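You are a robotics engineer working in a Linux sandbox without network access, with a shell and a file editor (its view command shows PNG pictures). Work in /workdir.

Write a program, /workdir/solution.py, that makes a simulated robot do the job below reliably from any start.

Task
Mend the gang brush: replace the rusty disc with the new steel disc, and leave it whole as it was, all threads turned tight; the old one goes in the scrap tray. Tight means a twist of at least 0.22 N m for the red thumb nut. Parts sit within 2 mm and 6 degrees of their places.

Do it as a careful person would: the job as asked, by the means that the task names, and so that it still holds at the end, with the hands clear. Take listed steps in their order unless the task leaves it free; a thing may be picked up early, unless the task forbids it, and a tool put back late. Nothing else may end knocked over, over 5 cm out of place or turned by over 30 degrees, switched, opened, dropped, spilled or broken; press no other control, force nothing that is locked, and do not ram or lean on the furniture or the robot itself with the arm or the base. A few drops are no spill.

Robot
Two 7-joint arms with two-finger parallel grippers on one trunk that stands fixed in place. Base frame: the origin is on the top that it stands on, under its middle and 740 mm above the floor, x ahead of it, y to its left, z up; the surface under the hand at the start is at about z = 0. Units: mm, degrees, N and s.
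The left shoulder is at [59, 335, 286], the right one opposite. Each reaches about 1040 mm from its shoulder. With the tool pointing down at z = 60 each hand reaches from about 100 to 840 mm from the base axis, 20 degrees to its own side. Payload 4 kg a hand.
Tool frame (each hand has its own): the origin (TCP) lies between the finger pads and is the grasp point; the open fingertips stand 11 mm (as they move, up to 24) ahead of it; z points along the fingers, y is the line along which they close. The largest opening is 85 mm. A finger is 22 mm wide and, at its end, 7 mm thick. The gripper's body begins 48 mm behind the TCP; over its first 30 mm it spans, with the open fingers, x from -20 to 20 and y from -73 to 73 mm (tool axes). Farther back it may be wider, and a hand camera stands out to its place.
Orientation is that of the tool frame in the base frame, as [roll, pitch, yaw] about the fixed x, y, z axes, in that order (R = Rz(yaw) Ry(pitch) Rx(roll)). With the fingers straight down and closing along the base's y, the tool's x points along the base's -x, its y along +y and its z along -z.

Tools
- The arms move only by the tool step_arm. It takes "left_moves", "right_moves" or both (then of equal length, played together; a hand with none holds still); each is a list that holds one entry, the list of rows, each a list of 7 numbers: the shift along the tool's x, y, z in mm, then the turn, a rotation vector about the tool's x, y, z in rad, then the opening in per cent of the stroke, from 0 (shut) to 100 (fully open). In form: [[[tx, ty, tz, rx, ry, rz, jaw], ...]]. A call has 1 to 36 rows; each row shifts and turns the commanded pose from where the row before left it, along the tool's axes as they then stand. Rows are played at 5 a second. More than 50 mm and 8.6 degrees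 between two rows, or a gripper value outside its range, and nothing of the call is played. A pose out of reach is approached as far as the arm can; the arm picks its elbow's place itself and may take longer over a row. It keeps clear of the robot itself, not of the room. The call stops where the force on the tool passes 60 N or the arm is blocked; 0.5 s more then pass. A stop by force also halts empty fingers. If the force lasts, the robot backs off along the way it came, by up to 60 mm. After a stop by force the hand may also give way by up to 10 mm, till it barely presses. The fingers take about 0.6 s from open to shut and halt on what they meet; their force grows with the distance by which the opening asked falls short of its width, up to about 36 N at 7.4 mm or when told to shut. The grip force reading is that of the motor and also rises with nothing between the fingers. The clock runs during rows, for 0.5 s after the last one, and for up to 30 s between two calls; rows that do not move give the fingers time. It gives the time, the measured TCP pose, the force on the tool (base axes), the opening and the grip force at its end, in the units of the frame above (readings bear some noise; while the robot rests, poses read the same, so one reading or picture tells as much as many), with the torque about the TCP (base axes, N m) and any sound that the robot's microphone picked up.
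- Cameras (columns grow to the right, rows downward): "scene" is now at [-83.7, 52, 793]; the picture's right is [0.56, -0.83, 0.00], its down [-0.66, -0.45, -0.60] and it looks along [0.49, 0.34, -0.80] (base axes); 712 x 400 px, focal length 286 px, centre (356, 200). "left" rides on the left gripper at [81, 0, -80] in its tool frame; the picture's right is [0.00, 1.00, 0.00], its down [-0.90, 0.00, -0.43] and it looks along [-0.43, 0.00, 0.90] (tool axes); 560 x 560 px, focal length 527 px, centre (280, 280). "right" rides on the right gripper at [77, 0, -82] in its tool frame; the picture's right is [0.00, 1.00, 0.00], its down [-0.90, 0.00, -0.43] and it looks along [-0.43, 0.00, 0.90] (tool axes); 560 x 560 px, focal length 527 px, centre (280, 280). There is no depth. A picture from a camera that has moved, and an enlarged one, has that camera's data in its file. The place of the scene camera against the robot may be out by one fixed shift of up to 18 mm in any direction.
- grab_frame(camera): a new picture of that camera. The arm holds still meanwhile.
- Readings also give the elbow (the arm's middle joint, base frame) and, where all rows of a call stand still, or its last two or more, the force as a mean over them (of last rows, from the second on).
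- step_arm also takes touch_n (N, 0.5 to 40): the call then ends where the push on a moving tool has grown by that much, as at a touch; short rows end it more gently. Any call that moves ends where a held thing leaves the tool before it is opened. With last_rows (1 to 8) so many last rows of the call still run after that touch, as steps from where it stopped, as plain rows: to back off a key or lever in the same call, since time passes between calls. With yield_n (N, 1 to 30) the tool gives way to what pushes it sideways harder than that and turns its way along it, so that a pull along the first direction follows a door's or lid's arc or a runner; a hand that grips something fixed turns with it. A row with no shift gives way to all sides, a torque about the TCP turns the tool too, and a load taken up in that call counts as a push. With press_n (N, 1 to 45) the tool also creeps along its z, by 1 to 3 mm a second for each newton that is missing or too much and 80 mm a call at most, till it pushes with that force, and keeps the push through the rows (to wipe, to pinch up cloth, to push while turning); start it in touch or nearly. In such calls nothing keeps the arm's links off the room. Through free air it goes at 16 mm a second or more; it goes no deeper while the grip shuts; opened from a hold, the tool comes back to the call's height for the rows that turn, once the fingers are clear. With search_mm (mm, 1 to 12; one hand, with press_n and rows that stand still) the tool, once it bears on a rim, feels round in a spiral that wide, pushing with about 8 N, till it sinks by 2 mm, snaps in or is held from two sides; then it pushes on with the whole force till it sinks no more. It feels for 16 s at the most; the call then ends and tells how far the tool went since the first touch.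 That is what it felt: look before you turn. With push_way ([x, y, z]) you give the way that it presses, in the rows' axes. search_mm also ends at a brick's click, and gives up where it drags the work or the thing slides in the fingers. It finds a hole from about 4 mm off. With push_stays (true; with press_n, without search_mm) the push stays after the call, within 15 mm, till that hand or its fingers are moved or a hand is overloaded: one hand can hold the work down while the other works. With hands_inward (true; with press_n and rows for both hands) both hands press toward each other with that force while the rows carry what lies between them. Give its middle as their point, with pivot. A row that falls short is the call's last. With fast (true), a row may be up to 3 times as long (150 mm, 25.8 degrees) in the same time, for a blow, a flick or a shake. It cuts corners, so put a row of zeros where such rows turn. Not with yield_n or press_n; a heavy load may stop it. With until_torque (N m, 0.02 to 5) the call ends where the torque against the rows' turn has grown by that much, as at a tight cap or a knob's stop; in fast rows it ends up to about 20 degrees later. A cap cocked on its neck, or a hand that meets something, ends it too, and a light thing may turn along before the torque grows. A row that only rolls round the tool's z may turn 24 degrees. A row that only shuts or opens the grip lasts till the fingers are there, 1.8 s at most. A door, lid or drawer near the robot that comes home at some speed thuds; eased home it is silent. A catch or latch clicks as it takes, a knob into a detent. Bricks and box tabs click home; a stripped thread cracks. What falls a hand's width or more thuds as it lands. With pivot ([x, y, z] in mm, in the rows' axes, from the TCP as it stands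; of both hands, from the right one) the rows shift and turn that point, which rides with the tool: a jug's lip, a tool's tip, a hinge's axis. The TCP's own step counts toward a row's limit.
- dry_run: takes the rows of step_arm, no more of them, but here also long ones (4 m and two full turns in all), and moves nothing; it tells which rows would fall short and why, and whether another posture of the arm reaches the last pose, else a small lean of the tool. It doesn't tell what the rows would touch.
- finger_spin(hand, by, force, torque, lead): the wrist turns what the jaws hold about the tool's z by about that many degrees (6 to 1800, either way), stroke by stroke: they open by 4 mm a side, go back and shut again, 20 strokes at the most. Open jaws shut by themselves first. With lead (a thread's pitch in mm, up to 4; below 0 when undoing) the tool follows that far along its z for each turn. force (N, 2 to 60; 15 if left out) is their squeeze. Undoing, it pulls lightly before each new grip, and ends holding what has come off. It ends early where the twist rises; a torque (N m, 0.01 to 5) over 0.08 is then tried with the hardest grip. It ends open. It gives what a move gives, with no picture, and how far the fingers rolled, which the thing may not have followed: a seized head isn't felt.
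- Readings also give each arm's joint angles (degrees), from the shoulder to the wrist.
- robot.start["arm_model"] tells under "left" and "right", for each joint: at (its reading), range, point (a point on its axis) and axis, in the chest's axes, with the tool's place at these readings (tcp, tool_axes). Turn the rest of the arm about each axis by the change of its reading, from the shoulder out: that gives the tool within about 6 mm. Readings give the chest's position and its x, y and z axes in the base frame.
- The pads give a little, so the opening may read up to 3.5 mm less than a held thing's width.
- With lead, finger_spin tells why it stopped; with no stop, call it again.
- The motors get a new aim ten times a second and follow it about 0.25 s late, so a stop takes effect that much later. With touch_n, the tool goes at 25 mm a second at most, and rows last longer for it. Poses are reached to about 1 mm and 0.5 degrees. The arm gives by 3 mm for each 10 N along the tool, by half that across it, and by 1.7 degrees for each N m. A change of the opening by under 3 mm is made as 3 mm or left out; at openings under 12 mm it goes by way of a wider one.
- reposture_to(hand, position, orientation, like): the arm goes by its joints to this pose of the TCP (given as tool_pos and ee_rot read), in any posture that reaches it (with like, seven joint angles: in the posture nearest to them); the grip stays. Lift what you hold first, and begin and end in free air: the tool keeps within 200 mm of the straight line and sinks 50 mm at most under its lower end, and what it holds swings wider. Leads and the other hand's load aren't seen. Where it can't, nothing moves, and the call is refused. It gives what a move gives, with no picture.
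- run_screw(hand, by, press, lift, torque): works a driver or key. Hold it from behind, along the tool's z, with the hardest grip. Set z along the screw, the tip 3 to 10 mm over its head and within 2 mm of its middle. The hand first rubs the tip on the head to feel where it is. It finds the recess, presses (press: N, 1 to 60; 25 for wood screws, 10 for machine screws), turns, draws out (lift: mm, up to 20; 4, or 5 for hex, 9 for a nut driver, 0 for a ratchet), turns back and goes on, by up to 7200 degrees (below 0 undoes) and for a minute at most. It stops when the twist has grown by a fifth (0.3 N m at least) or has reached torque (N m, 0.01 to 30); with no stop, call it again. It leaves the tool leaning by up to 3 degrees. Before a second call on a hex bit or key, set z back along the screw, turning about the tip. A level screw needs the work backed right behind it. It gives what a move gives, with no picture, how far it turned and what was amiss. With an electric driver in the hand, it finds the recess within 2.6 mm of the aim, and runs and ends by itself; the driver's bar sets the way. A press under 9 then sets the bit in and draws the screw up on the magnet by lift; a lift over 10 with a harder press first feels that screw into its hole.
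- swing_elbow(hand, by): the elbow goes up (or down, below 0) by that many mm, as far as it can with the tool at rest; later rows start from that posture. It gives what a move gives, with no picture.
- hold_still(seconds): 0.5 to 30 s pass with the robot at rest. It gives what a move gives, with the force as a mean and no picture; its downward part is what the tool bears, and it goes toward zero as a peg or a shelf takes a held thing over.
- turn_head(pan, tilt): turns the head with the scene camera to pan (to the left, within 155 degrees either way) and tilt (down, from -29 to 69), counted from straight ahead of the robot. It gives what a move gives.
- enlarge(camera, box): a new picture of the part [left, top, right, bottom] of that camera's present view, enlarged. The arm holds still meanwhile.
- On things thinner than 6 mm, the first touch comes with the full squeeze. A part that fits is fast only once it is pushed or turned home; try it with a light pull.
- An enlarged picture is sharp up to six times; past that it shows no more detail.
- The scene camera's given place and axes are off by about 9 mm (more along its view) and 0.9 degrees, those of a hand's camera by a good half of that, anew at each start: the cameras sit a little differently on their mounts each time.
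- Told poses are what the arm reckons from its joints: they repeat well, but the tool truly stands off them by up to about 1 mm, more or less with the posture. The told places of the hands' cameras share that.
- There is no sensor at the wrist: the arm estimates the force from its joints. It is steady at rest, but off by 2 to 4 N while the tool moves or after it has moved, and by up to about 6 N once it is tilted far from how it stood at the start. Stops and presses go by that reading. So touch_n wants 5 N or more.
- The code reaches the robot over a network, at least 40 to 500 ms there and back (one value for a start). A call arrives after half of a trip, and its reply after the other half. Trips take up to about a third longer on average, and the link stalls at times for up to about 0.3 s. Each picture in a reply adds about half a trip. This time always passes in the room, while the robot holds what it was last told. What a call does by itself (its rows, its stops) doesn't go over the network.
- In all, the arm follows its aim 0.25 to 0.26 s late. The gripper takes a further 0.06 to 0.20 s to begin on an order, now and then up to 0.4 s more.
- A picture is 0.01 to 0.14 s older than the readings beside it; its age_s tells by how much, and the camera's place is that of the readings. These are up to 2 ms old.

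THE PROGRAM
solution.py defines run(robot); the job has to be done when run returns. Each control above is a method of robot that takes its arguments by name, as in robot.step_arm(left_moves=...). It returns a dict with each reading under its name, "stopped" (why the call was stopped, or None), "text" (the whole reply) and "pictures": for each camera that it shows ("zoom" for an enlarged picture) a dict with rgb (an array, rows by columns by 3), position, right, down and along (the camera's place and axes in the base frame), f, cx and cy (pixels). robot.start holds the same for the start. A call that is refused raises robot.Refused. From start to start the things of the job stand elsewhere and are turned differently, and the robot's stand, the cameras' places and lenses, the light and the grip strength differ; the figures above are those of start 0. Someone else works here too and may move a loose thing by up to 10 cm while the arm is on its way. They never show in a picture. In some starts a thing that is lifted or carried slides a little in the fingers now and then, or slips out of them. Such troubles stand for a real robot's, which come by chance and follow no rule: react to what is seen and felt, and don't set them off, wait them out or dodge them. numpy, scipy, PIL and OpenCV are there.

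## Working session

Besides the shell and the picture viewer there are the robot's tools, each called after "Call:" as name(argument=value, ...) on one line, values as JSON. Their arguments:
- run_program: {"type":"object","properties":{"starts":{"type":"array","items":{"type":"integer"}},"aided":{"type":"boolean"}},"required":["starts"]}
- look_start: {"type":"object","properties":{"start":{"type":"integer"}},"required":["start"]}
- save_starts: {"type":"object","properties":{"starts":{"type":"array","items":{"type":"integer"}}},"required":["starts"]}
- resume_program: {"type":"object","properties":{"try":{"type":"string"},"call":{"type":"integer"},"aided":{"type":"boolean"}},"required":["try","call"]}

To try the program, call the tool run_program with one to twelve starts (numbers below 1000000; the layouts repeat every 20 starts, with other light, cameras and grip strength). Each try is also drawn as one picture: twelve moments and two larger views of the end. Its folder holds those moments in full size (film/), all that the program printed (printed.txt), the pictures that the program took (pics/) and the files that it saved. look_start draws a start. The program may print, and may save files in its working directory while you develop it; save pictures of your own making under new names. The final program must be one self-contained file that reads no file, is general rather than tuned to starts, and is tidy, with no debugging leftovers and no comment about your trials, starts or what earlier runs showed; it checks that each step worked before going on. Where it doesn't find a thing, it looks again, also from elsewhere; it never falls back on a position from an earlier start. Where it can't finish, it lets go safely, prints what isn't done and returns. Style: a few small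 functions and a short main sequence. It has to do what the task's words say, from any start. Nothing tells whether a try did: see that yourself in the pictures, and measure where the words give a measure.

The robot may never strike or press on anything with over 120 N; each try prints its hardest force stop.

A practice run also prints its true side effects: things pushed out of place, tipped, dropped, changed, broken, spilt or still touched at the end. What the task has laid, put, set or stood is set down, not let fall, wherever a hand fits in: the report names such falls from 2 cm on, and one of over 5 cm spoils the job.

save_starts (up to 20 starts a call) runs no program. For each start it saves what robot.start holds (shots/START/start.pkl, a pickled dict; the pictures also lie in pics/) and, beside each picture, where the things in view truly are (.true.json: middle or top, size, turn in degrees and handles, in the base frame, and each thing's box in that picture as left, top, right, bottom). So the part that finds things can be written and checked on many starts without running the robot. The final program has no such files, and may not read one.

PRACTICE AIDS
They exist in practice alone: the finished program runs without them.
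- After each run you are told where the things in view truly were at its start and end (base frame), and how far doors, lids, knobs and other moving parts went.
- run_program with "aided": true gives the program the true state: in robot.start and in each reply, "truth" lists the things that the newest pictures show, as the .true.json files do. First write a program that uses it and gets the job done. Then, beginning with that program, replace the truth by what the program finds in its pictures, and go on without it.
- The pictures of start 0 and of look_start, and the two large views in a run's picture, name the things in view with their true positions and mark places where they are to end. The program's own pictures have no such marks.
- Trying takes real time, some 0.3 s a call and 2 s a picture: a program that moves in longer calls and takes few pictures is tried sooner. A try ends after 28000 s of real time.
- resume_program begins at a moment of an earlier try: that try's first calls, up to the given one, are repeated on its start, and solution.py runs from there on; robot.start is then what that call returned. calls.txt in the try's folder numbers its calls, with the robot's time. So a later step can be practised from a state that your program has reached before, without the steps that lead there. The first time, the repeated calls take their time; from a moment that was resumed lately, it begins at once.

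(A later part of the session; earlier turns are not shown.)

View /tmp/m.png

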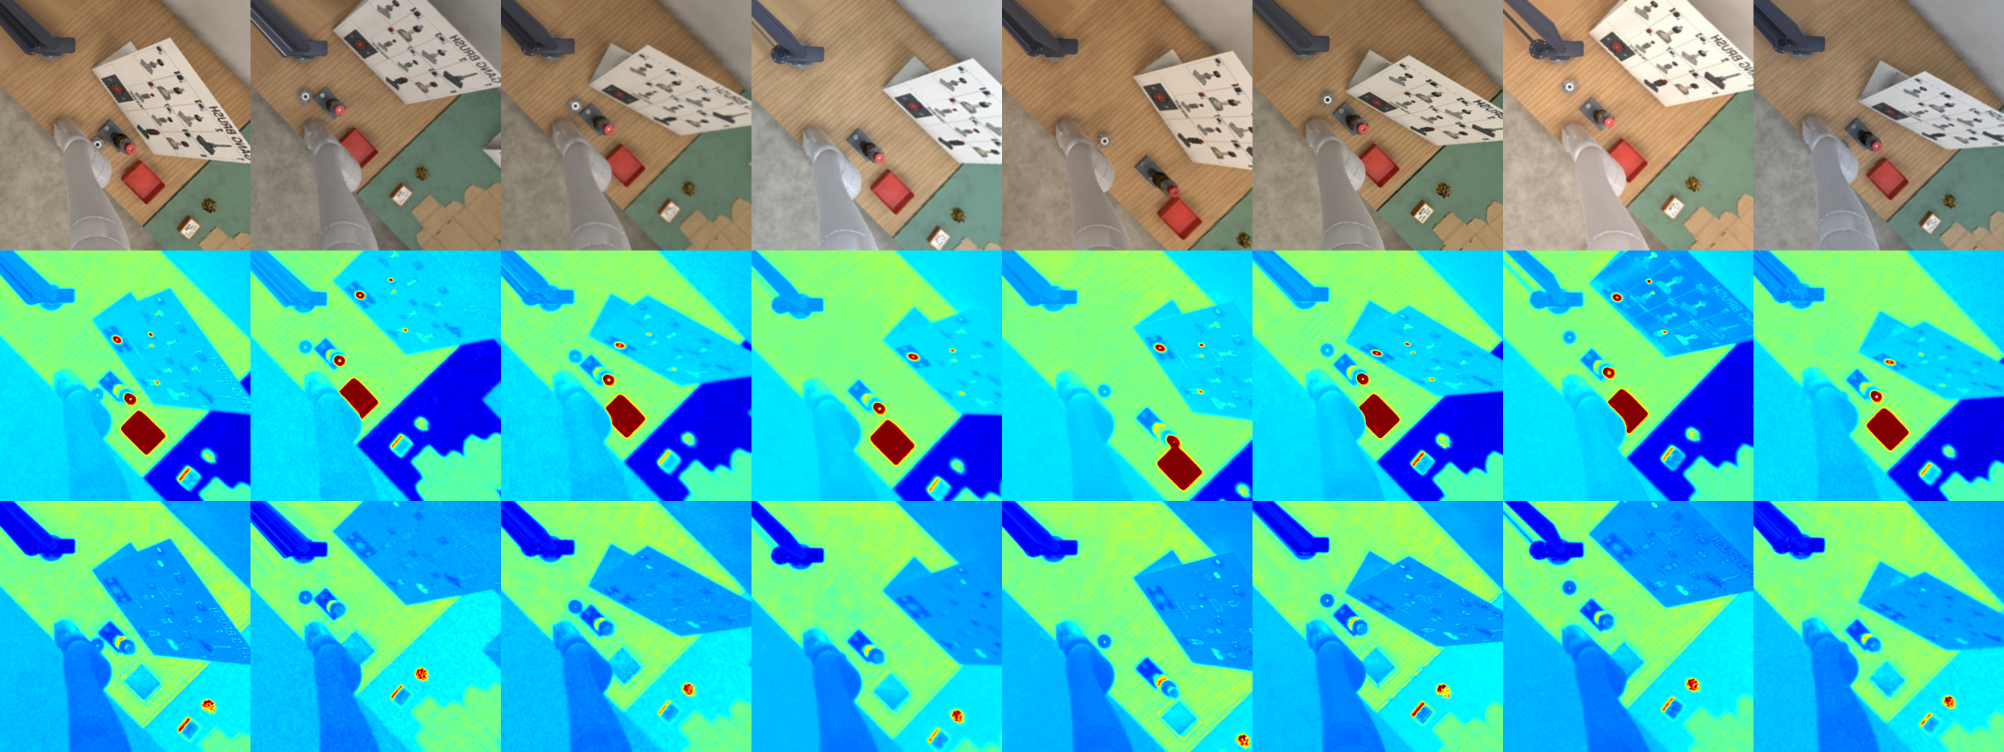

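```bash
cd /workdir; cat mk.sh; cat src/a_head.py; cat src/b_vis.py
```

```text
#!/bin/sh
# mk.sh extra-files... : assemble solution.py
cd /workdir; cat src/a_head.py src/b_vis.py src/c_arm.py src/d_plan.py "$@" > solution.py
"""Mend the gang brush: undo the nut, unstack, swap the rusty disc for the new one, restack, tighten."""
from collections import namedtuple
from dataclasses import dataclass

import cv2
import numpy as np
from numpy.linalg import norm
from scipy.ndimage import map_coordinates
from scipy.optimize import minimize
from scipy.spatial.transform import Rotation

UP = np.array([0., 0., 1.])
LEAN = 40        # leaning so far, the hand clears the spindle and its camera is straight over the grip
HOVER = 180      # height of the TCP between moves
PLAY = 12        # how much wider than a part the fingers open
TIP = 127        # height of the spindle's tip
PITCH = 1.5
TWIST = 0.35     # N m: well over the 0.22 asked for, and under what makes the fingers slip
REST = {'left': (-135, 15, 0, 60, 0, 60, 0), 'right': (50, 0, 0, 60, 0, 60, 0)}

Shape = namedtuple('Shape', 'width height rings')    # rings: radii of the edges on its upper face
DISC = Shape(55, 12, (14.6, 7.25))
SPACER = Shape(24, 12, (11.9, 7.25))
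NUT = Shape(34, 20, (16.5, 5))
SPINDLE = Shape(12, 0, (4,))
PLATE = np.array([55, 32])                           # half sides of the brush's foot
TRAY = np.array([65, 55])

Plan = namedtuple('Plan', 'merit arm heading lean posture')


@dataclass(eq=False)
class Part:
    name: str
    shape: Shape
    seat: float               # height of its underside on the finished brush
    place: str = 'spindle'    # or 'bench', 'tray', 'hand', 'lost'
    at: np.ndarray = None     # middle of its underside


class Setback(Exception):
    """A step did not work out."""


# ---------------------------------------------------------------- geometry

def level(xy, z):
    return np.array([xy[0], xy[1], z], float)


def direction(degrees):
    angle = np.radians(degrees)
    return np.stack([np.cos(angle), np.sin(angle), 0 * angle], -1)


def tool_axes(heading, lean):
    """Orientation of a hand whose fingers lean from straight down toward the heading."""
    angles = np.stack(np.broadcast_arrays(heading, 180 - lean), -1)
    return Rotation.from_euler('ZY', angles, degrees=True).as_matrix() * [-1, -1, 1]


def finger_reach(opening):
    """How far the fingertips stand ahead of the TCP; they swing on 57 mm links."""
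    return -29 + 53 * np.sqrt(1 - ((opening / 2 - 5) / 57) ** 2)


def grip_offset(shape, heading, lean):
    """From a part's underside to the TCP of a grip whose pads end just above that underside."""
    reach, (cos, sin, _) = finger_reach(shape.width), direction(lean)
    return (shape.height / 2 - 3.5 + 11 * sin + reach * cos) * UP - (reach - 10) * sin * direction(heading)


def hand_balls(opening):
    """Balls (x, y, z, radius) that enclose the hand and wrist, in the tool frame."""
    side, end = opening / 2, finger_reach(opening - PLAY)
    half = [(x, side + 3.5, end - 3, 3.5) for x in (-8, 0, 8)]
    half += [(-4, side + 5, end - 17, 8), (4, side + 5, end - 17, 8), (0, side + 12, end - 42, 15),
             (0, 42 + side / 4, -62, 21), (0, 10, -85, 36), (52, 25, -148, 23)]
    middle = [(-44, 0, -105, 25), (78, 0, -98, 30)] + [(0, 0, z, 46) for z in (-130, -180, -230, -280)]
    return np.array(half + [(x, -y, z, r) for x, y, z, r in half] + middle)


def block(xy, top, radius=0, half=(0, 0), yaw=0):
    """An upright obstacle: a rectangle with these half sides, grown by the radius."""
    return (*xy[:2], *direction(yaw)[:2], *half, radius, top)


TRUNK = [block((0, 0), 60, 55), block((-33, 0), 90, 15, (92, 18)), block((-25, 0), 350, 22, (25, 0)),
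         block((-95, 0), 850, 28, (45, 0))]
WALLS = [block((380, -380), 2000, half=(2000, 100), yaw=45), block((-340, -340), 2000, half=(100, 2000), yaw=45)]


def gap(points, blocks):
    """Distance from each point to the nearest block, below zero inside one."""
    x, y, cos, sin, long, wide, radius, top = np.transpose(blocks)
    dx, dy, above = points[..., :1] - x, points[..., 1:2] - y, points[..., 2:] - top

    def both(a, b):
        return np.hypot(np.maximum(a, 0), np.maximum(b, 0)) + np.minimum(np.maximum(a, b), 0)
    return both(both(abs(dx * cos + dy * sin) - long, abs(dy * cos - dx * sin) - wide) - radius, above).min(-1)


# ---------------------------------------------------------------- pictures

class View:
    """A picture with its camera's pose, corrected by a shift (mm) and a turn (rad / 100) in its own axes."""

    def __init__(self, picture, mount=None):
        mount = np.zeros(6) if mount is None else mount
        axes = np.column_stack([picture['right'], picture['down'], picture['along']])
        self.at = picture['position'] + axes @ mount[:3]
        self.axes = axes @ Rotation.from_rotvec(mount[3:] / 100).as_matrix()
        self.rgb, self.f, self.middle = picture['rgb'], picture['f'], np.array([picture['cx'], picture['cy']]) - .5

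    def pixels(self, points):
        ray = (points - self.at) @ self.axes
        return self.middle + self.f * ray[..., :2] / np.maximum(ray[..., 2:], 1)

    def colours(self, points):
        """Log colours at a sheet of points."""
        pixels = self.pixels(points).astype('f4')
        return np.log(cv2.remap(self.rgb, pixels, None, cv2.INTER_LINEAR, borderMode=cv2.BORDER_REPLICATE) + np.float32(15))

    def sees(self, points):
        pixels = self.pixels(points)
        return ((pixels > 0) & (pixels < self.rgb.shape[1::-1])).all(-1)


def sheet(middle, reach, step):
    """A level square of points."""
    ticks = np.arange(-reach, reach + step / 2, step)
    x, y = np.meshgrid(ticks, ticks)
    return middle + np.dstack([x, y, 0 * x])


def calibrate(picture, tcp, axes, opening):
    """The correction of a hand camera's pose that puts the fingertips' outline where the picture shows it."""
    side, end = opening / 2, finger_reach(opening)
    edges = [edge for way in (-1, 1) for t in np.linspace(0, 1, 12) for edge in (
        (9.4, way * (side + 2 + 3.5 * t), end - 1.6, .7, 0, .7),
        (6 - 12 * t, way * side, end, 0, -way, 0),
        (-11, way * side, end - 6 - 12 * t, 0, -way, 0))]
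    points, outward = tcp + np.array(edges)[:, :3] @ axes.T, np.array(edges)[:, 3:] @ axes.T
    light = cv2.GaussianBlur(np.log(picture['rgb'].max(2) + np.float32(10)), (0, 0), 1)

    def contrast(view, places, spread):
        outer, inner = (map_coordinates(light, view.pixels(places + way * outward).T[::-1], order=1, mode='nearest')
                        for way in (spread, -spread))
        return np.tanh(1.5 * (outer - inner)).mean(0)

    told = View(picture)
    shifts = np.mgrid[-21:22:1.5, -14:15, -21:22:1.5].reshape(3, -1).T @ axes.T
    mount = np.r_[shifts[contrast(told, points - shifts[:, None], 1.2).argmax()] @ told.axes, 0, 0, 0]
    for spread in (.7, .3):
        simplex = mount + np.vstack([np.zeros(6), spread * np.eye(6)])
        mount = minimize(lambda m: .002 * m[3:] @ m[3:] - contrast(View(picture, m), points, spread), mount,
                         method='Nelder-Mead', options={'initial_simplex': simplex, 'xatol': .02}).x
    return mount if contrast(View(picture, mount), points, 1.2) > .5 else None
```

```bash
cd /workdir; cat src/c_arm.py; cat src/d_plan.py
```

```text
# ---------------------------------------------------------------- the arms

class Arm:
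    """One arm: its kinematics and its plain moves."""

    def __init__(self, robot, hand):
        self.robot, self.hand, self.reply = robot, hand, robot.start
        model, chest = robot.start['arm_model'][hand], np.array(robot.start['chest position'])
        self.zero, self.range, self.axis = (np.array(model[key]) for key in ('at', 'range', 'axis'))
        self.point, self.tcp, self.axes = model['point'] + chest, model['tcp'] + chest, np.transpose(model['tool_axes'])
        self.opening, self.aim = 85, self.pose()
        self.mount = None      # correction of the camera's told pose
        self.station = None    # how it takes hold on the spindle
        self.spindle = None    # where it sees the spindle from there

    def read(self, name):
        return np.array(self.reply[f'{self.hand}_{name}'])

    def pose(self):
        return self.read('tool_pos'), Rotation.from_euler('xyz', self.read('ee_rot'), degrees=True).as_matrix()

    def holds(self, part):
        return -5 < self.read('opening') - part.shape.width < 4

    def view(self):
        return View(self.robot.grab_frame(camera=self.hand)['pictures'][self.hand], self.mount)

    def forward(self, postures):
        """Places of the seven joints and the TCP, and the tool's axes."""
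        axes, shift, places = np.eye(3), np.zeros(3), []
        for i, point in enumerate(self.point):
            places.append(axes @ point + shift)
            turn = np.multiply.outer(postures[..., i] - self.zero[i], self.axis[i])
            axes = axes @ Rotation.from_rotvec(turn, degrees=True).as_matrix()
            shift = places[-1] - axes @ point
        return np.stack(np.broadcast_arrays(*places, axes @ self.tcp + shift), -2), axes @ self.axes

    def postures(self, tcp, axes, flip):
        """Joint angles that reach these poses with the elbow up; flip (1 or -1) picks the wrist's side."""
        straight, rest = self.forward(np.zeros(7))
        upper, fore, hand = np.diff(straight[1::2, 2])
        x, y, z = (tcp - hand * axes[..., 2] - level(straight[0], straight[1, 2])).T
        bend = np.arccos(np.clip((x * x + y * y + z * z - upper ** 2 - fore ** 2) / (2 * upper * fore), -1, 1))
        tilt = np.arctan2(np.hypot(x, y), z) - np.arctan2(fore * np.sin(bend), upper + fore * np.cos(bend))
        swing, way = np.arctan2(y, x), self.axis[0, 2]
        forearm = Rotation.from_euler('ZY', np.column_stack([swing, tilt + bend]))
        wrist = (forearm.inv() * Rotation.from_matrix(axes @ rest.T)).as_euler('ZYZ')
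        wrist = (wrist + (flip < 0) * np.array([np.pi, 0, np.pi])) * [-way, flip, -way]
        return (np.degrees(np.column_stack([swing * way, tilt, 0 * x, bend, wrist])) + 180) % 360 - 180

    def clearance(self, postures, balls, blocks):
        """Least distance between the blocks and the forearm, wrist and hand."""
        places, axes = self.forward(postures)
        hand = places[:, 7:] + balls[:, :3] @ axes.transpose(0, 2, 1)
        forearm = np.linspace(places[:, 3], places[:, 5], 6, axis=1)
        return np.minimum((gap(hand, blocks) - balls[:, 3]).min(1), gap(forearm, blocks).min(1) - 55)

    def call(self, tool, **args):
        try:
            self.reply = getattr(self.robot, tool)(**args)
        except self.robot.Refused as why:
            raise Setback(f'{tool} was refused: {why}') from None
        if self.reply['stopped']:
            self.aim = self.pose()
        return self.reply['stopped']

    def slide(self, goal, axes=None, stride=40, **guard):
        """Move the TCP along a straight line; tells whether something stopped it."""
        start, before = self.aim
        axes = before if axes is None else axes
        turn = Rotation.from_matrix(before.T @ axes).as_rotvec()
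        n = min(int(max(norm(goal - start) / stride, norm(turn) / .14)) + 1, 36)
        steps = (goal - start) / n @ (before @ Rotation.from_rotvec(np.outer(range(n), turn / n)).as_matrix())
        rows = [[*step.tolist(), *(turn / n).tolist(), self.opening / .85] for step in steps]
        self.aim = goal, axes
        stopped = self.call('step_arm', **{f'{self.hand}_moves': [rows]}, **guard)
        if not stopped and norm(self.pose()[0] - goal) > 10:
            self.aim = self.pose()
            raise Setback(f'the {self.hand} hand fell short')
        return bool(stopped)

    def rise(self, z, **guard):
        return self.slide(level(self.aim[0], z), **guard)

    def grip(self, opening):
        self.opening = opening
        self.slide(self.aim[0])

    def swing(self, posture):
        """Go by the joints, in hops short enough to keep to the straight line between the postures."""
        start = self.read('joint angles')
        for hop in np.linspace(start, posture, int(abs(posture - start).max() / 70) + 2)[1:]:
            places, axes = self.forward(hop)
            self.aim = places[7], axes
            if self.call('reposture_to', hand=self.hand, position=places[7].tolist(), like=hop.tolist(),
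                         orientation=Rotation.from_matrix(axes).as_euler('xyz', degrees=True).tolist()):
                raise Setback(self.reply['stopped'])


# ---------------------------------------------------------------- planning

class Bench:
    """What is known of the work place, and the choice of ways through it."""

    def __init__(self, robot):
        self.robot = robot
        self.arms = [Arm(robot, 'right'), Arm(robot, 'left')]    # the one at work comes first
        self.parts, self.leaflet, self.spots = [], [], []
        self.brush = self.plate_yaw = self.tray = self.tray_yaw = None
        self.failed = []                                         # plans that led to a setback

    def blocks(self, arm, target=None):
        """The obstacles for an arm; whatever stands at the target is the work itself, not an obstacle."""
        things = [block(part.at, part.at[2] + part.shape.height, part.shape.width / 2)
                  for part in self.parts if part.place in ('bench', 'tray')]
        if self.brush is not None:
            things.append(block(self.brush, 140, DISC.width / 2))
        things = [thing for thing in things if target is None or norm(thing[:2] - target[:2]) > 10]
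        things += [block(other.point[0], 340 if other is arm else 700, 50) for other in self.arms]
        if self.plate_yaw is not None:
            things.append(block(self.brush, 8, half=PLATE, yaw=self.plate_yaw))
        if self.tray is not None:
            for side in range(4):
                yaw, (out, along) = self.tray_yaw + 90 * side, np.roll(TRAY, side)
                things.append(block(self.tray + (out - 2) * direction(yaw), 30, 2, (0, along - 2), yaw))
        return things + self.leaflet + TRUNK + WALLS

    def plan(self, arm, shape, at, lean, hover=HOVER):
        """The best heading for going straight down to a part and up again, or None if none is clear."""
        stages = [(0, 0), (.15, 0), (.4, 0), (.7, 0), (1, 0)] + ([(0, -60), (0, 60)] if lean == 0 and at[2] > 50 else [])
        share, roll = np.transpose(stages)
        headings = np.arange(0, 360, 10)
        all_headings = (headings[:, None] + roll).ravel()
        tcp = at + grip_offset(shape, all_headings, lean)
        tcp[:, 2] += np.resize(share, len(tcp)) * (hover - tcp[:, 2])
        blocks, plans = self.blocks(arm, at), []
        for flip in (1, -1):
            postures = arm.postures(tcp, tool_axes(all_headings, lean), flip)
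            clear = arm.clearance(postures, hand_balls(shape.width + PLAY), blocks).reshape(len(headings), -1).min(1)
            for heading, room, way in zip(headings, clear, postures.reshape(len(headings), -1, 7)):
                slack = min((way - arm.range[:, 0]).min(), (arm.range[:, 1] - way).min(), way[:, 3].min() - 15)
                whirl = abs(np.diff(way[:5], axis=0)).max()
                if room > 1 and slack > 1 and whirl < 60:
                    travel = abs(way[4] - arm.read('joint angles')).max()
                    failures = sum(bad[1:4] == (arm, heading, lean) for bad in self.failed)
                    merit = min(room, 25) + min(slack, 15) - max(whirl - 20, 0) / 4 - travel / 15 - 10 * failures
                    plans.append(Plan(merit, arm, heading, lean, way[4]))
        return max(plans, key=lambda plan: plan.merit, default=None)

    def plan_for(self, arm, part, place, lean=LEAN):
        """How this arm would take hold of the part, or let go of it, at that place."""
        if place == 'spindle' and lean == LEAN:
            arm.station = arm.station or self.plan(arm, DISC, level(self.brush, 52), lean)
            return arm.station
        return self.plan(arm, part.shape, part.at if place == part.place else self.tray, lean)

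    def parking(self, arm, part, lean, goal):
        """A free spot where this arm can leave a part, and whence an arm can take it on to the goal."""
        takers = [other for other in self.arms if self.plan_for(other, part, goal)]
        others = [block(other.at, 20, other.shape.width / 2) for other in self.parts if other.place == 'bench']
        others += [block(self.tray, 30, half=TRAY, yaw=self.tray_yaw), block(self.brush, 8, max(PLATE) - 15)]
        free = [spot for spot in self.spots if gap(spot, others) > part.shape.width / 2 + 35]
        choices = []
        for spot in sorted(free, key=lambda spot: norm(spot - self.brush)):
            plan = self.plan(arm, part.shape, spot, lean)
            onward = plan and [self.plan(other, part.shape, spot, LEAN) for other in takers]
            if onward and any(onward):
                merit = plan.merit + max(way.merit - 15 * (way.arm is not arm) for way in onward if way)
                choices.append((merit - norm(spot - self.brush) / 8, plan, spot))
            if len(choices) == 25:
                break
        return max(choices, key=lambda choice: choice[0])[1:] if choices else None

    def travel(self, arm, posture):
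        """Swing an arm to a posture, over the top of things where need be; the other arm makes room first."""
        if arm is not self.arms[0]:
            self.rest(self.arms[0])
            self.arms.reverse()
        start, blocks = arm.read('joint angles'), self.blocks(arm)
        balls = np.vstack([hand_balls(85), (0, 0, 0, DISC.width / 2)])
        routes = []
        for lift in np.outer((0, 15, 30, 50), np.eye(7)[1]):
            route = [start, start - lift, posture - lift, posture]
            path = np.linspace(route[:-1], route[1:], 15).reshape(-1, 7)
            room = min(arm.clearance(path, balls, blocks).min(), arm.forward(path)[0][:, 7, 2].min() - 120)
            routes.append((min(room, 20) - lift.sum() / 8, room, route[1:] if lift.any() else [posture]))
        _, room, route = max(routes, key=lambda choice: choice[0])
        if room < min(arm.clearance(np.array([start, posture]), balls, blocks).min() - 3, 0):
            raise Setback(f'no clear way for the {arm.hand} arm')
        for stop in route:
            arm.swing(stop)

    def rest(self, arm):
        if norm(arm.read('tool_pos') - arm.forward(np.array(REST[arm.hand]))[0][7]) > 20:
            self.travel(arm, np.array(REST[arm.hand]))
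```

```bash
cd /workdir; ls dev runs; cat dev/lay.py; cat dev/p1.py; cat dev/t4.py; cat dev/v1.py; cat dev/mont.py; nproc
```

```text
dev:
cal.py
e1.py
e10.py
e2.py
e3.py
e4.py
e5.py
e6.py
e7.py
e8.py
e9.py
g1.py
g2.py
kin.py
lay.py
lib.py
mont.py
p1.py
st1.py
t1.py
t2.py
t3.py
t4.py
t5.py
t6.py
t7.py
v1.py

runs:
002_start1
003_start1
004_start1
005_start1
006_start1
007_start1
008_start1
009_start1
010_start1
011_start1
012_start0
012_start1
012_start11
013_start2
013_start4
013_start5
014_start0
014_start10
014_start12
014_start14
014_start15
014_start17
014_start5
014_start6
015_start2
016_start2
import json,pickle,numpy as np
L={}
for s in range(20):
    st=pickle.load(open(f'/workdir/shots/{s}/start.pkl','rb'))
    d={}
    for c in ['scene','left','right']:
        for t in json.load(open(f'/workdir/shots/{s}/pics/000_{c}.true.json'))['things']:
            n=t['name']
            if n=='steel disc' and t['centre'][2]<20: d['new']=t['centre'][:2]
            if n=='red thumb nut': d['brush']=t['centre'][:2]
            if n=='scrap tray': d['tray']=t['centre'][:2]
            if n=='leaflet': d['leaf']=t['centre'][:2]+[t['yaw']]
            if n=='rusty disc': d['rz']=t['centre'][2]
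            if n=='brass disc': d['bz']=t['centre'][2]
    d['L']=st['left_tool_pos']; d['R']=st['right_tool_pos']; d['head']=st['head pan, tilt']; L[s]=d
L[10]['new']=[161,407]; L[17]['new']=[177,409]
if __name__=='__main__':
    for s,d in L.items(): print(s,d)
import sys,pickle,time
exec(''.join(open('/workdir/src/'+f).read() for f in('a_head.py','c_arm.py','d_plan.py')))
from lay import L
np.set_printoptions(precision=0,suppress=True,linewidth=200)
class Fake:
    def __init__(s,st): s.start=st
def leaflet(mid,yaw):
    n=direction(yaw-90)
    return [block(level(mid,0)-n*z/4,z+55,10,(210,96.5-z/4),yaw) for z in range(0,260,53)]
def make(s,new=None,lay=None):
    d=lay or L[s]; b=Bench(Fake(pickle.load(open(f'/workdir/shots/{s}/start.pkl','rb'))))
    b.brush=level(d['brush'],0); b.plate_yaw=b.tray_yaw=45; b.tray=b.brush+[106,177,4]; b.leaflet=leaflet(d['leaf'][:2],d['leaf'][2])
    b.parts=[Part('new',DISC,52,'bench',level(new or d.get('new',(150,470)),0))]
    g=np.mgrid[-200:800:20,-200:800:20,0:1].reshape(3,-1).T.astype(float); u=(g[:,0]+g[:,1])/2**.5; v=(g[:,1]-g[:,0])/2**.5
    ok=(v<205)&(v>-390)&(u<(b.brush[0]+b.brush[1])/2**.5+280)&(gap(g,b.blocks(b.arms[0]))>45)&(gap(g,[block((60,330),9,40,(200,0),63)])>-1000)
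    b.spots=list(g[ok]); return b
def show(p): return '      -     ' if p is None else '%s h%3d m%3.0f '%(p.arm.hand[0],p.heading,p.merit)
if __name__=='__main__':
  for s in range(20):
    b=make(s); t=time.time(); nut=Part('nut',NUT,112,at=level(b.brush,112)); new=b.parts[0]
    print('%2d'%s,b.brush[:2],'nut',*[show(b.plan_for(a,nut,'spindle',0)) for a in b.arms],'sta',*[show(b.plan_for(a,new,'spindle')) for a in b.arms],'tray',*[show(b.plan_for(a,new,'tray')) for a in b.arms],'new',*[show(b.plan_for(a,new,'bench')) for a in b.arms],'%.2f'%(time.time()-t))
from cal import *
d='../runs/007_start1/pics/'
def load(n):
    j=json.load(open(d+n+'.json')); j={k:np.array(v) if isinstance(v,list) else v for k,v in j.items()}; j['rgb']=cv2.imread(d+n+'.png')[...,::-1].copy(); return j
st=pickle.load(open('../shots/1/start.pkl','rb'))
p0=np.array(st['right_tool_pos']);R0=Rot.from_euler('xyz',st['right_ee_rot'],degrees=True).as_matrix()
told=mount_of(st['pictures']['right'],p0,R0)
def toolpose(pic):
    R=np.column_stack([pic['right'],pic['down'],pic['along']])@told['axes'].T
    return pic['position']-R@told['at'],R
print(calibrate(st['pictures']['right'],p0,R0,85.2)[1:])
pic=load('197_right'); print(calibrate(pic,*toolpose(pic),85.2)[1:])
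pic=load('195_right'); cam,x,sc=calibrate(pic,*toolpose(pic),85.2); print(x,sc)
def world(pic):
    p,R=toolpose(pic); return {**cam,'at':p+R@cam['at'],'axes':R@cam['axes']}
def ortho(pic,c,span,res):
    a=np.arange(-span,span+1e-6,res); P=np.stack([*np.meshgrid(a+c[0],a+c[1]),np.full((len(a),)*2,c[2])],-1)
    px=to_pixels(world(pic),P).astype('f4'); return cv2.remap(pic['rgb'],px[...,0],px[...,1],cv2.INTER_LINEAR),P
def rings(im,radii):
    g=cv2.GaussianBlur(np.log(im.astype('f4')+15),(0,0),1.2); gx=cv2.Sobel(g,-1,1,0)/8; gy=cv2.Sobel(g,-1,0,1)/8
    a=(gx*gx-gy*gy).sum(2); b=(2*gx*gy).sum(2); n=(gx*gx+gy*gy).sum(2)+.06**2
    m=int(max(radii))+4; y,x=np.mgrid[-m:m+1,-m:m+1]; r=np.hypot(x,y); t=2*np.arctan2(y,x)
    k=sum(np.exp(-.5*(r-q)**2/1.)/np.exp(-.5*(r-q)**2/1.).sum() for q in radii)/len(radii)
    return cv2.filter2D(a/n,-1,k*np.cos(t))+cv2.filter2D(b/n,-1,k*np.sin(t))
for n,c,rad in [('195',(183.85,282.84,127),[4]),('180',(183.85,282.84,127),[4]),('182',(183.85,282.84,127),[4]),('166',(183.85,282.84,127),[4]),('151',(183.85,282.84,127),[4]),('134',(183.85,282.84,127),[4]),('197',(183.85,282.84,127),[4]),
   ('149',(183.85,282.84,88),[15]),('151',(183.85,282.84,88),[15]),('159',(70,191,12),[15]),('161',(70,191,12),[15]),('174',(70,191,12),[15]),('174',(138,165,12),[15]),('174',(90,120,12),[12]),('176',(90,120,12),[12]),('112',(270,279,20),[17,5]),('138',(270,279,20),[17,5]),('143',(270,279,20),[17,5]),('189',(290,460,16),[6.5])]:
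    pic=load(n+'_right'); im,P=ortho(pic,c,36,.2); s=rings(im,np.array(rad)/.2); s[np.hypot(*(P[...,:2]-c[:2]).transpose(2,0,1))>6]=-1
    i=np.unravel_index(s.argmax(),s.shape); e=P[i]
    rr=np.arange(2,30,.25); prof=np.array([rings(im,[r/.2])[i] for r in rr]); pk=[(float(rr[k]),round(float(prof[k]),2)) for k in range(1,len(rr)-1) if prof[k]>max(prof[k-1],prof[k+1],.15)]
    print(n,c,(e-c)[:2],round(s.max(),2),pk,'camz',world(pic)['at'][2].round())
import sys; sys.path.insert(0,'/workdir')
from solution import *
import pickle,glob
from lay import L
rows=[]
for s in (0,5,6,10,12,14,15,17):
    v=View(pickle.load(open(f'/workdir/runs/014_start{s}/g1.pkl','rb'))['scene'])
    G=sheet(np.array([300,300,0.]),500,2); c=cv2.GaussianBlur(v.colours(G),(0,0),1)
    a=c[...,0]-c[...,1]; b=c[...,1]-c[...,2]; l=c.mean(2)
    near=(abs(norm(G[...,:2],axis=-1)-140)<40)&v.sees(G)
    w=[np.median(x[near]) for x in(a,b,l)]
    print(s,np.round(w,2),[np.percentile(x[near]-m,[5,95]).round(2) for x,m in zip((a,b,l),w)])
    rows.append(np.vstack([np.clip(np.exp(c)-15,0,255)[...,::-1].astype('u1')]+[cv2.applyColorMap(np.clip(128+(x-m)*k,0,255).astype('u1'),cv2.COLORMAP_JET) for x,m,k in zip((a,b),w,(250,250))]))
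cv2.imwrite('/tmp/m.png',cv2.resize(np.hstack(rows),None,fx=.5,fy=.5,interpolation=cv2.INTER_AREA))
import sys,cv2,glob,numpy as np
# mont.py out cols size files...
out,cols,size=sys.argv[1],int(sys.argv[2]),int(sys.argv[3]); ims=[]
for f in sys.argv[4:]:
    im=cv2.imread(f); s=size/max(im.shape[:2]); im=cv2.resize(im,None,fx=s,fy=s,interpolation=cv2.INTER_AREA)
    t=np.zeros((size,size,3),np.uint8); t[:im.shape[0],:im.shape[1]]=im[:size,:size]
    cv2.putText(t,f.split('/')[-1][:-4],(3,14),0,0.45,(0,255,255),1); ims.append(t)
while len(ims)%cols: ims.append(np.zeros_like(ims[0]))
cv2.imwrite(out,np.vstack([np.hstack(ims[i:i+cols]) for i in range(0,len(ims),cols)]))
2
```

View /workdir/start0/pics/000_scene.png

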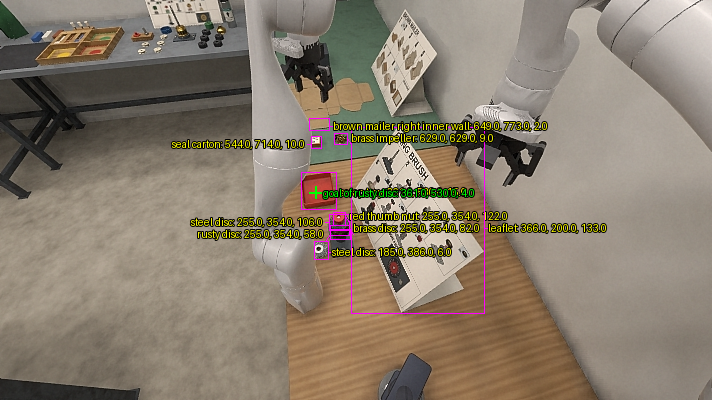

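```bash
cd /workdir; python dev/lay.py; cat dev/g1.py; cat dev/g2.py; ls runs/014_start0 runs/014_start0/pics; cat shots/0/pics/000_scene.true.json | head -c 3000; cd dev; python v1.py; python mont.py /tmp/m2.png 4 500 ../runs/014_start*/pics/*scene.png
```

```text
0 {'new': [185.0, 386.0], 'bz': 82.0, 'brush': [255.0, 354.0], 'rz': 58.0, 'tray': [361.0, 530.0], 'leaf': [366.0, 200.0, -126.0], 'L': [453.4, 582.4, 329.0], 'R': [368.7, 72.4, 393.0], 'head': [34.3, 53.2]}
1 {'new': [138.0, 165.0], 'bz': 82.0, 'brush': [184.0, 283.0], 'rz': 58.0, 'leaf': [389.0, 60.0, -119.0], 'tray': [290.0, 460.0], 'L': [414.1, 470.8, 369.7], 'R': [371.3, 58.7, 287.0], 'head': [40.2, 66.9]}
2 {'new': [187.0, 400.0], 'bz': 82.0, 'brush': [325.0, 424.0], 'rz': 58.0, 'leaf': [587.0, 259.0, -119.0], 'tray': [431.0, 601.0], 'L': [430.0, 456.2, 314.4], 'R': [374.6, 30.4, 368.4], 'head': [41.9, 56.8]}
3 {'new': [291.0, 542.0], 'bz': 82.0, 'brush': [325.0, 424.0], 'rz': 58.0, 'leaf': [447.0, 195.0, -127.0], 'tray': [431.0, 601.0], 'L': [454.3, 572.8, 324.5], 'R': [375.8, 20.2, 316.1], 'head': [58.4, 49.6]}
4 {'new': [147.0, 184.0], 'bz': 82.0, 'brush': [184.0, 283.0], 'rz': 58.0, 'leaf': [448.0, 94.0, -116.0], 'tray': [290.0, 460.0], 'L': [427.2, 537.4, 365.4], 'R': [373.5, 46.5, 315.2], 'head': [72.7, 63.7]}
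5 {'new': [14.0, 186.0], 'bz': 82.0, 'brush': [113.0, 212.0], 'rz': 58.0, 'leaf': [337.0, -5.0, -136.0], 'L': [356.3, 548.6, 417.4], 'R': [371.9, 56.0, 310.8], 'head': [58.2, 62.1]}
6 {'new': [102.0, 227.0], 'bz': 82.0, 'brush': [184.0, 283.0], 'rz': 58.0, 'tray': [290.0, 460.0], 'leaf': [385.0, 161.0, -152.0], 'L': [386.9, 493.6, 315.7], 'R': [375.6, 22.2, 379.6], 'head': [56.5, 65.1]}
7 {'new': [2.0, 248.0], 'bz': 82.0, 'brush': [184.0, 283.0], 'rz': 58.0, 'leaf': [468.0, 114.0, -144.0], 'tray': [290.0, 460.0], 'L': [454.0, 540.5, 361.9], 'R': [369.6, 69.0, 328.3], 'head': [20.1, 68.8]}
8 {'new': [111.0, 64.0], 'bz': 82.0, 'brush': [184.0, 283.0], 'rz': 58.0, 'leaf': [462.0, 100.0, -119.0], 'tray': [290.0, 460.0], 'L': [382.3, 496.4, 364.8], 'R': [370.2, 69.0, 399.0], 'head': [63.1, 62.8]}
9 {'new': [91.0, 175.0], 'bz': 82.0, 'brush': [184.0, 283.0], 'rz': 58.0, 'leaf': [406.0, 181.0, -133.0], 'tray': [290.0, 460.0], 'L': [411.6, 460.5, 331.0], 'R': [376.1, 7.6, 353.1], 'head': [43.7, 60.8]}
10 {'bz': 82.0, 'brush': [255.0, 354.0], 'rz': 58.0, 'tray': [361.0, 530.0], 'leaf': [555.0, 210.0, -136.0], 'L': [502.3, 524.0, 313.7], 'R': [376.0, 8.0, 379.5], 'head': [72.4, 57.5], 'new': [161, 407]}
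11 {'new': [117.0, 142.0], 'bz': 82.0, 'brush': [219.0, 318.0], 'rz': 58.0, 'leaf': [448.0, 150.0, -134.0], 'tray': [325.0, 495.0], 'L': [342.0, 485.3, 384.2], 'R': [375.9, 13.7, 320.9], 'head': [61.6, 68.8]}
12 {'new': [206.0, 368.0], 'bz': 82.0, 'brush': [396.0, 495.0], 'rz': 58.0, 'leaf': [520.0, 228.0, -125.0], 'tray': [502.0, 672.0], 'L': [377.2, 500.9, 399.6], 'R': [372.4, 51.2, 307.0], 'head': [38.0, 54.5]}
13 {'new': [236.0, 475.0], 'bz': 82.0, 'brush': [255.0, 354.0], 'rz': 58.0, 'leaf': [467.0, 225.0, -134.0], 'tray': [361.0, 530.0], 'L': [428.4, 499.0, 360.7], 'R': [376.2, 9.8, 287.4], 'head': [70.5, 66.1]}
14 {'new': [95.0, 208.0], 'bz': 82.0, 'brush': [184.0, 283.0], 'rz': 58.0, 'leaf': [395.0, 196.0, -150.0], 'tray': [290.0, 460.0], 'L': [362.8, 540.7, 407.5], 'R': [375.9, 10.2, 287.4], 'head': [32.4, 61.2]}
15 {'new': [44.0, 140.0], 'bz': 82.0, 'brush': [148.0, 247.0], 'rz': 58.0, 'leaf': [340.0, 6.0, -136.0], 'tray': [255.0, 424.0], 'L': [419.4, 465.3, 390.6], 'R': [370.2, 67.0, 309.5], 'head': [57.9, 63.4]}
16 {'new': [82.0, 231.0], 'bz': 82.0, 'brush': [255.0, 354.0], 'rz': 58.0, 'leaf': [399.0, 97.0, -145.0], 'tray': [361.0, 530.0], 'L': [431.7, 454.2, 366.9], 'R': [373.3, 47.9, 287.2], 'head': [59.8, 66.9]}
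17 {'bz': 82.0, 'brush': [255.0, 354.0], 'rz': 58.0, 'leaf': [471.0, 233.0, -153.0], 'tray': [361.0, 530.0], 'L': [375.9, 501.7, 314.5], 'R': [371.2, 61.0, 286.7], 'head': [63.8, 52.8], 'new': [177, 409]}
18 {'new': [206.0, 378.0], 'bz': 82.0, 'brush': [325.0, 424.0], 'rz': 58.0, 'tray': [431.0, 601.0], 'leaf': [541.0, 342.0, -123.0], 'L': [370.2, 552.0, 346.8], 'R': [372.4, 56.1, 286.8], 'head': [40.4, 49.3]}
19 {'new': [98.0, 191.0], 'bz': 82.0, 'brush': [184.0, 283.0], 'rz': 58.0, 'leaf': [408.0, 195.0, -142.0], 'tray': [290.0, 460.0], 'L': [374.9, 502.4, 391.7], 'R': [369.9, 66.9, 410.5], 'head': [31.4, 63.8]}
def run(robot):
    import pickle
    b=Bench(robot); out={}
    for a in b.arms:
        out[a.hand]=calibrate(robot.start['pictures'][a.hand],*a.pose(),a.read('opening'))
        if a.pose()[0][2]<340: a.rise(340)
    for a in b.arms[::-1]: a.swing(np.array(REST[a.hand]))
    robot.turn_head(pan=50,tilt=58)
    out['scene']=robot.grab_frame(camera='scene')['pictures']['scene']
    out['zoom']=robot.enlarge(camera='scene',box=[178,60,534,260])['pictures']['zoom']
    pickle.dump(out,open('g1.pkl','wb'))
    if abs(robot.start['head pan, tilt'][0]-34.3)<.1:
        a=b.arms[1]
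        for p,hd,ln in (((330,330,430),225,100),((0,560,430),270,100)):
            R=tool_axes(hd,ln); q=min([a.postures(np.array([p],float),R[None],f)[0] for f in (1,-1)],key=lambda q:abs(q[4:]).max())
            try: a.swing(q); a.view()
            except Setback as e: print(e,q)
        a.swing(np.array(REST['left']))
        a=b.arms[0]; 
        for z in (340,):
          for y,hd in((0,180),):
            R=tool_axes(hd,90); q=a.postures(np.array([[170,y,z]],float),R[None],1)[0]; print(q.round())
def run(robot):
    b=Bench(robot)
    for a in b.arms:
        a.mount=calibrate(robot.start['pictures'][a.hand],*a.pose(),a.read('opening'))
        if a.pose()[0][2]<340: a.rise(340)
    import pickle; V=[]
    a=b.arms[1]
    for p,ln in (((150,170,400),50),((150,170,400),75),((150,170,560),75),((200,100,400),60)):
        best=[]
        for hd in range(190,260,10):
          for a in b.arms:
            R=tool_axes(hd,ln); qs=[a.postures(np.array([p],float),R[None],f)[0] for f in (1,-1)]
            qs=[q for q in qs if (q>a.range[:,0]+3).all() and (q<a.range[:,1]-3).all() and a.clearance(q[None],hand_balls(85),b.blocks(a))[0]>20]
            best+=[(abs(q-a.read('joint angles')).max()+200*(a is not b.arms[0]),q,a) for q in qs]
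        if not best: print('no',p); continue
        _,q,a=min(best,key=lambda x:x[0])
        try: b.travel(a,q); v=a.view(); V.append(v.__dict__)
        except Setback as e: print(e,q)
    pickle.dump(V,open('g2.pkl','wb'))
runs/014_start0:
calls.txt
film
film.png
g1.pkl
pics
printed.txt
solution.py

runs/014_start0/pics:
000_left.json
000_left.png
000_right.json
000_right.png
000_scene.json
000_scene.png
010_scene.json
010_scene.png
011_zoom.json
011_zoom.png
{"time_s": 0.0, "things": [{"name": "steel disc", "centre": [185.0, 386.0, 6.0], "size": [55.0, 54.0, 12.0], "yaw": -80.0, "tilt": 0, "foot_top_z": [0.0, 12.0], "box": [314, 241, 328, 259]}, {"name": "brass disc", "centre": [255.0, 354.0, 82.0], "size": [55.0, 54.0, 12.0], "yaw": -135.0, "tilt": 0, "foot_top_z": [76.0, 88.0], "box": [330, 225, 349, 235]}, {"name": "steel disc", "centre": [255.0, 354.0, 106.0], "size": [55.0, 54.0, 12.0], "yaw": -135.0, "tilt": 0, "foot_top_z": [100.0, 112.0], "box": [329, 214, 349, 230]}, {"name": "red thumb nut", "centre": [255.0, 354.0, 122.0], "size": [34.0, 34.0, 20.0], "yaw": -135.0, "tilt": 0, "foot_top_z": [112.0, 132.0], "box": [333, 212, 345, 225]}, {"name": "rusty disc", "centre": [255.0, 354.0, 58.0], "size": [55.0, 54.0, 12.0], "yaw": -135.0, "tilt": 0, "foot_top_z": [52.0, 64.0], "box": [330, 229, 350, 239]}, {"name": "scrap", "top": [361.0, 530.0, 4.0], "size": [124.0, 104.0], "yaw": -135.0}, {"name": "scrap tray", "centre": [361.0, 530.0, 15.0], "size": [130.0, 110.0, 30.0], "yaw": -135.0, "tilt": 0, "foot_top_z": [0.0, 30.0], "box": [301, 172, 336, 209]}, {"name": "leaflet", "centre": [366.0, 200.0, 133.0], "size": [420.0, 193.0, 265.0], "yaw": -126.0, "tilt": 0, "foot_top_z": [0.0, 265.0], "box": [351, 127, 484, 313]}, {"name": "seal carton", "centre": [544.0, 714.0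, 10.0], "size": [72.0, 48.0, 19.0], "yaw": -51.0, "tilt": 0, "foot_top_z": [0.0, 19.0], "box": [311, 136, 321, 148]}, {"name": "brass impeller", "centre": [629.0, 629.0, 9.0], "size": [52.0, 52.0, 18.0], "yaw": -135.0, "tilt": 0, "foot_top_z": [0.0, 18.0], "box": [334, 133, 347, 144]}, {"name": "brown mailer right inner wall", "centre": [649.0, 773.0, 2.0], "handles": [[633.0, 757.0, 2.0]], "moves": "turns", "axis": [-0.71, 0.71, 0.0], "pivot": [671.0, 795.0, 2.0], "now": 0.0, "shut_open": [90.0, 0.0], "box": [309, 118, 329, 130]}, {"name": "brown mailer right wall top", "centre": [673.0, 798.0, 2.0], "moves": "turns", "axis": [-0.71, 0.71, 0.0], "pivot": [676.0, 800.0, 2.0], "now": 0.0, "shut_open": [90.0, 0.0]}]}0 [0.23 0.3  4.9 ] [array([-0.02,  0.02]), array([-0.02,  0.02]), array([-0.1 ,  0.08])]
5 [0.2  0.27 4.88] [array([-0.14,  0.02]), array([-0.21,  0.02]), array([-0.19,  0.09])]
6 [0.22 0.3  4.85] [array([-0.02,  0.02]), array([-0.02,  0.02]), array([-0.14,  0.09])]
10 [0.15 0.23 5.08] [array([-0.01,  0.02]), array([-0.02,  0.03]), array([-0.12,  0.07])]
12 [0.24 0.32 4.89] [array([-0.02,  0.02]), array([-0.02,  0.02]), array([-0.13,  0.08])]
14 [0.21 0.31 4.87] [array([-0.02,  0.02]), array([-0.02,  0.02]), array([-0.11,  0.08])]
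15 [0.24 0.3  5.15] [array([-0.18,  0.02]), array([-0.28,  0.02]), array([-0.16,  0.1 ])]
17 [0.16 0.21 4.92] [array([-0.02,  0.02]), array([-0.02,  0.02]), array([-0.12,  0.08])]
```

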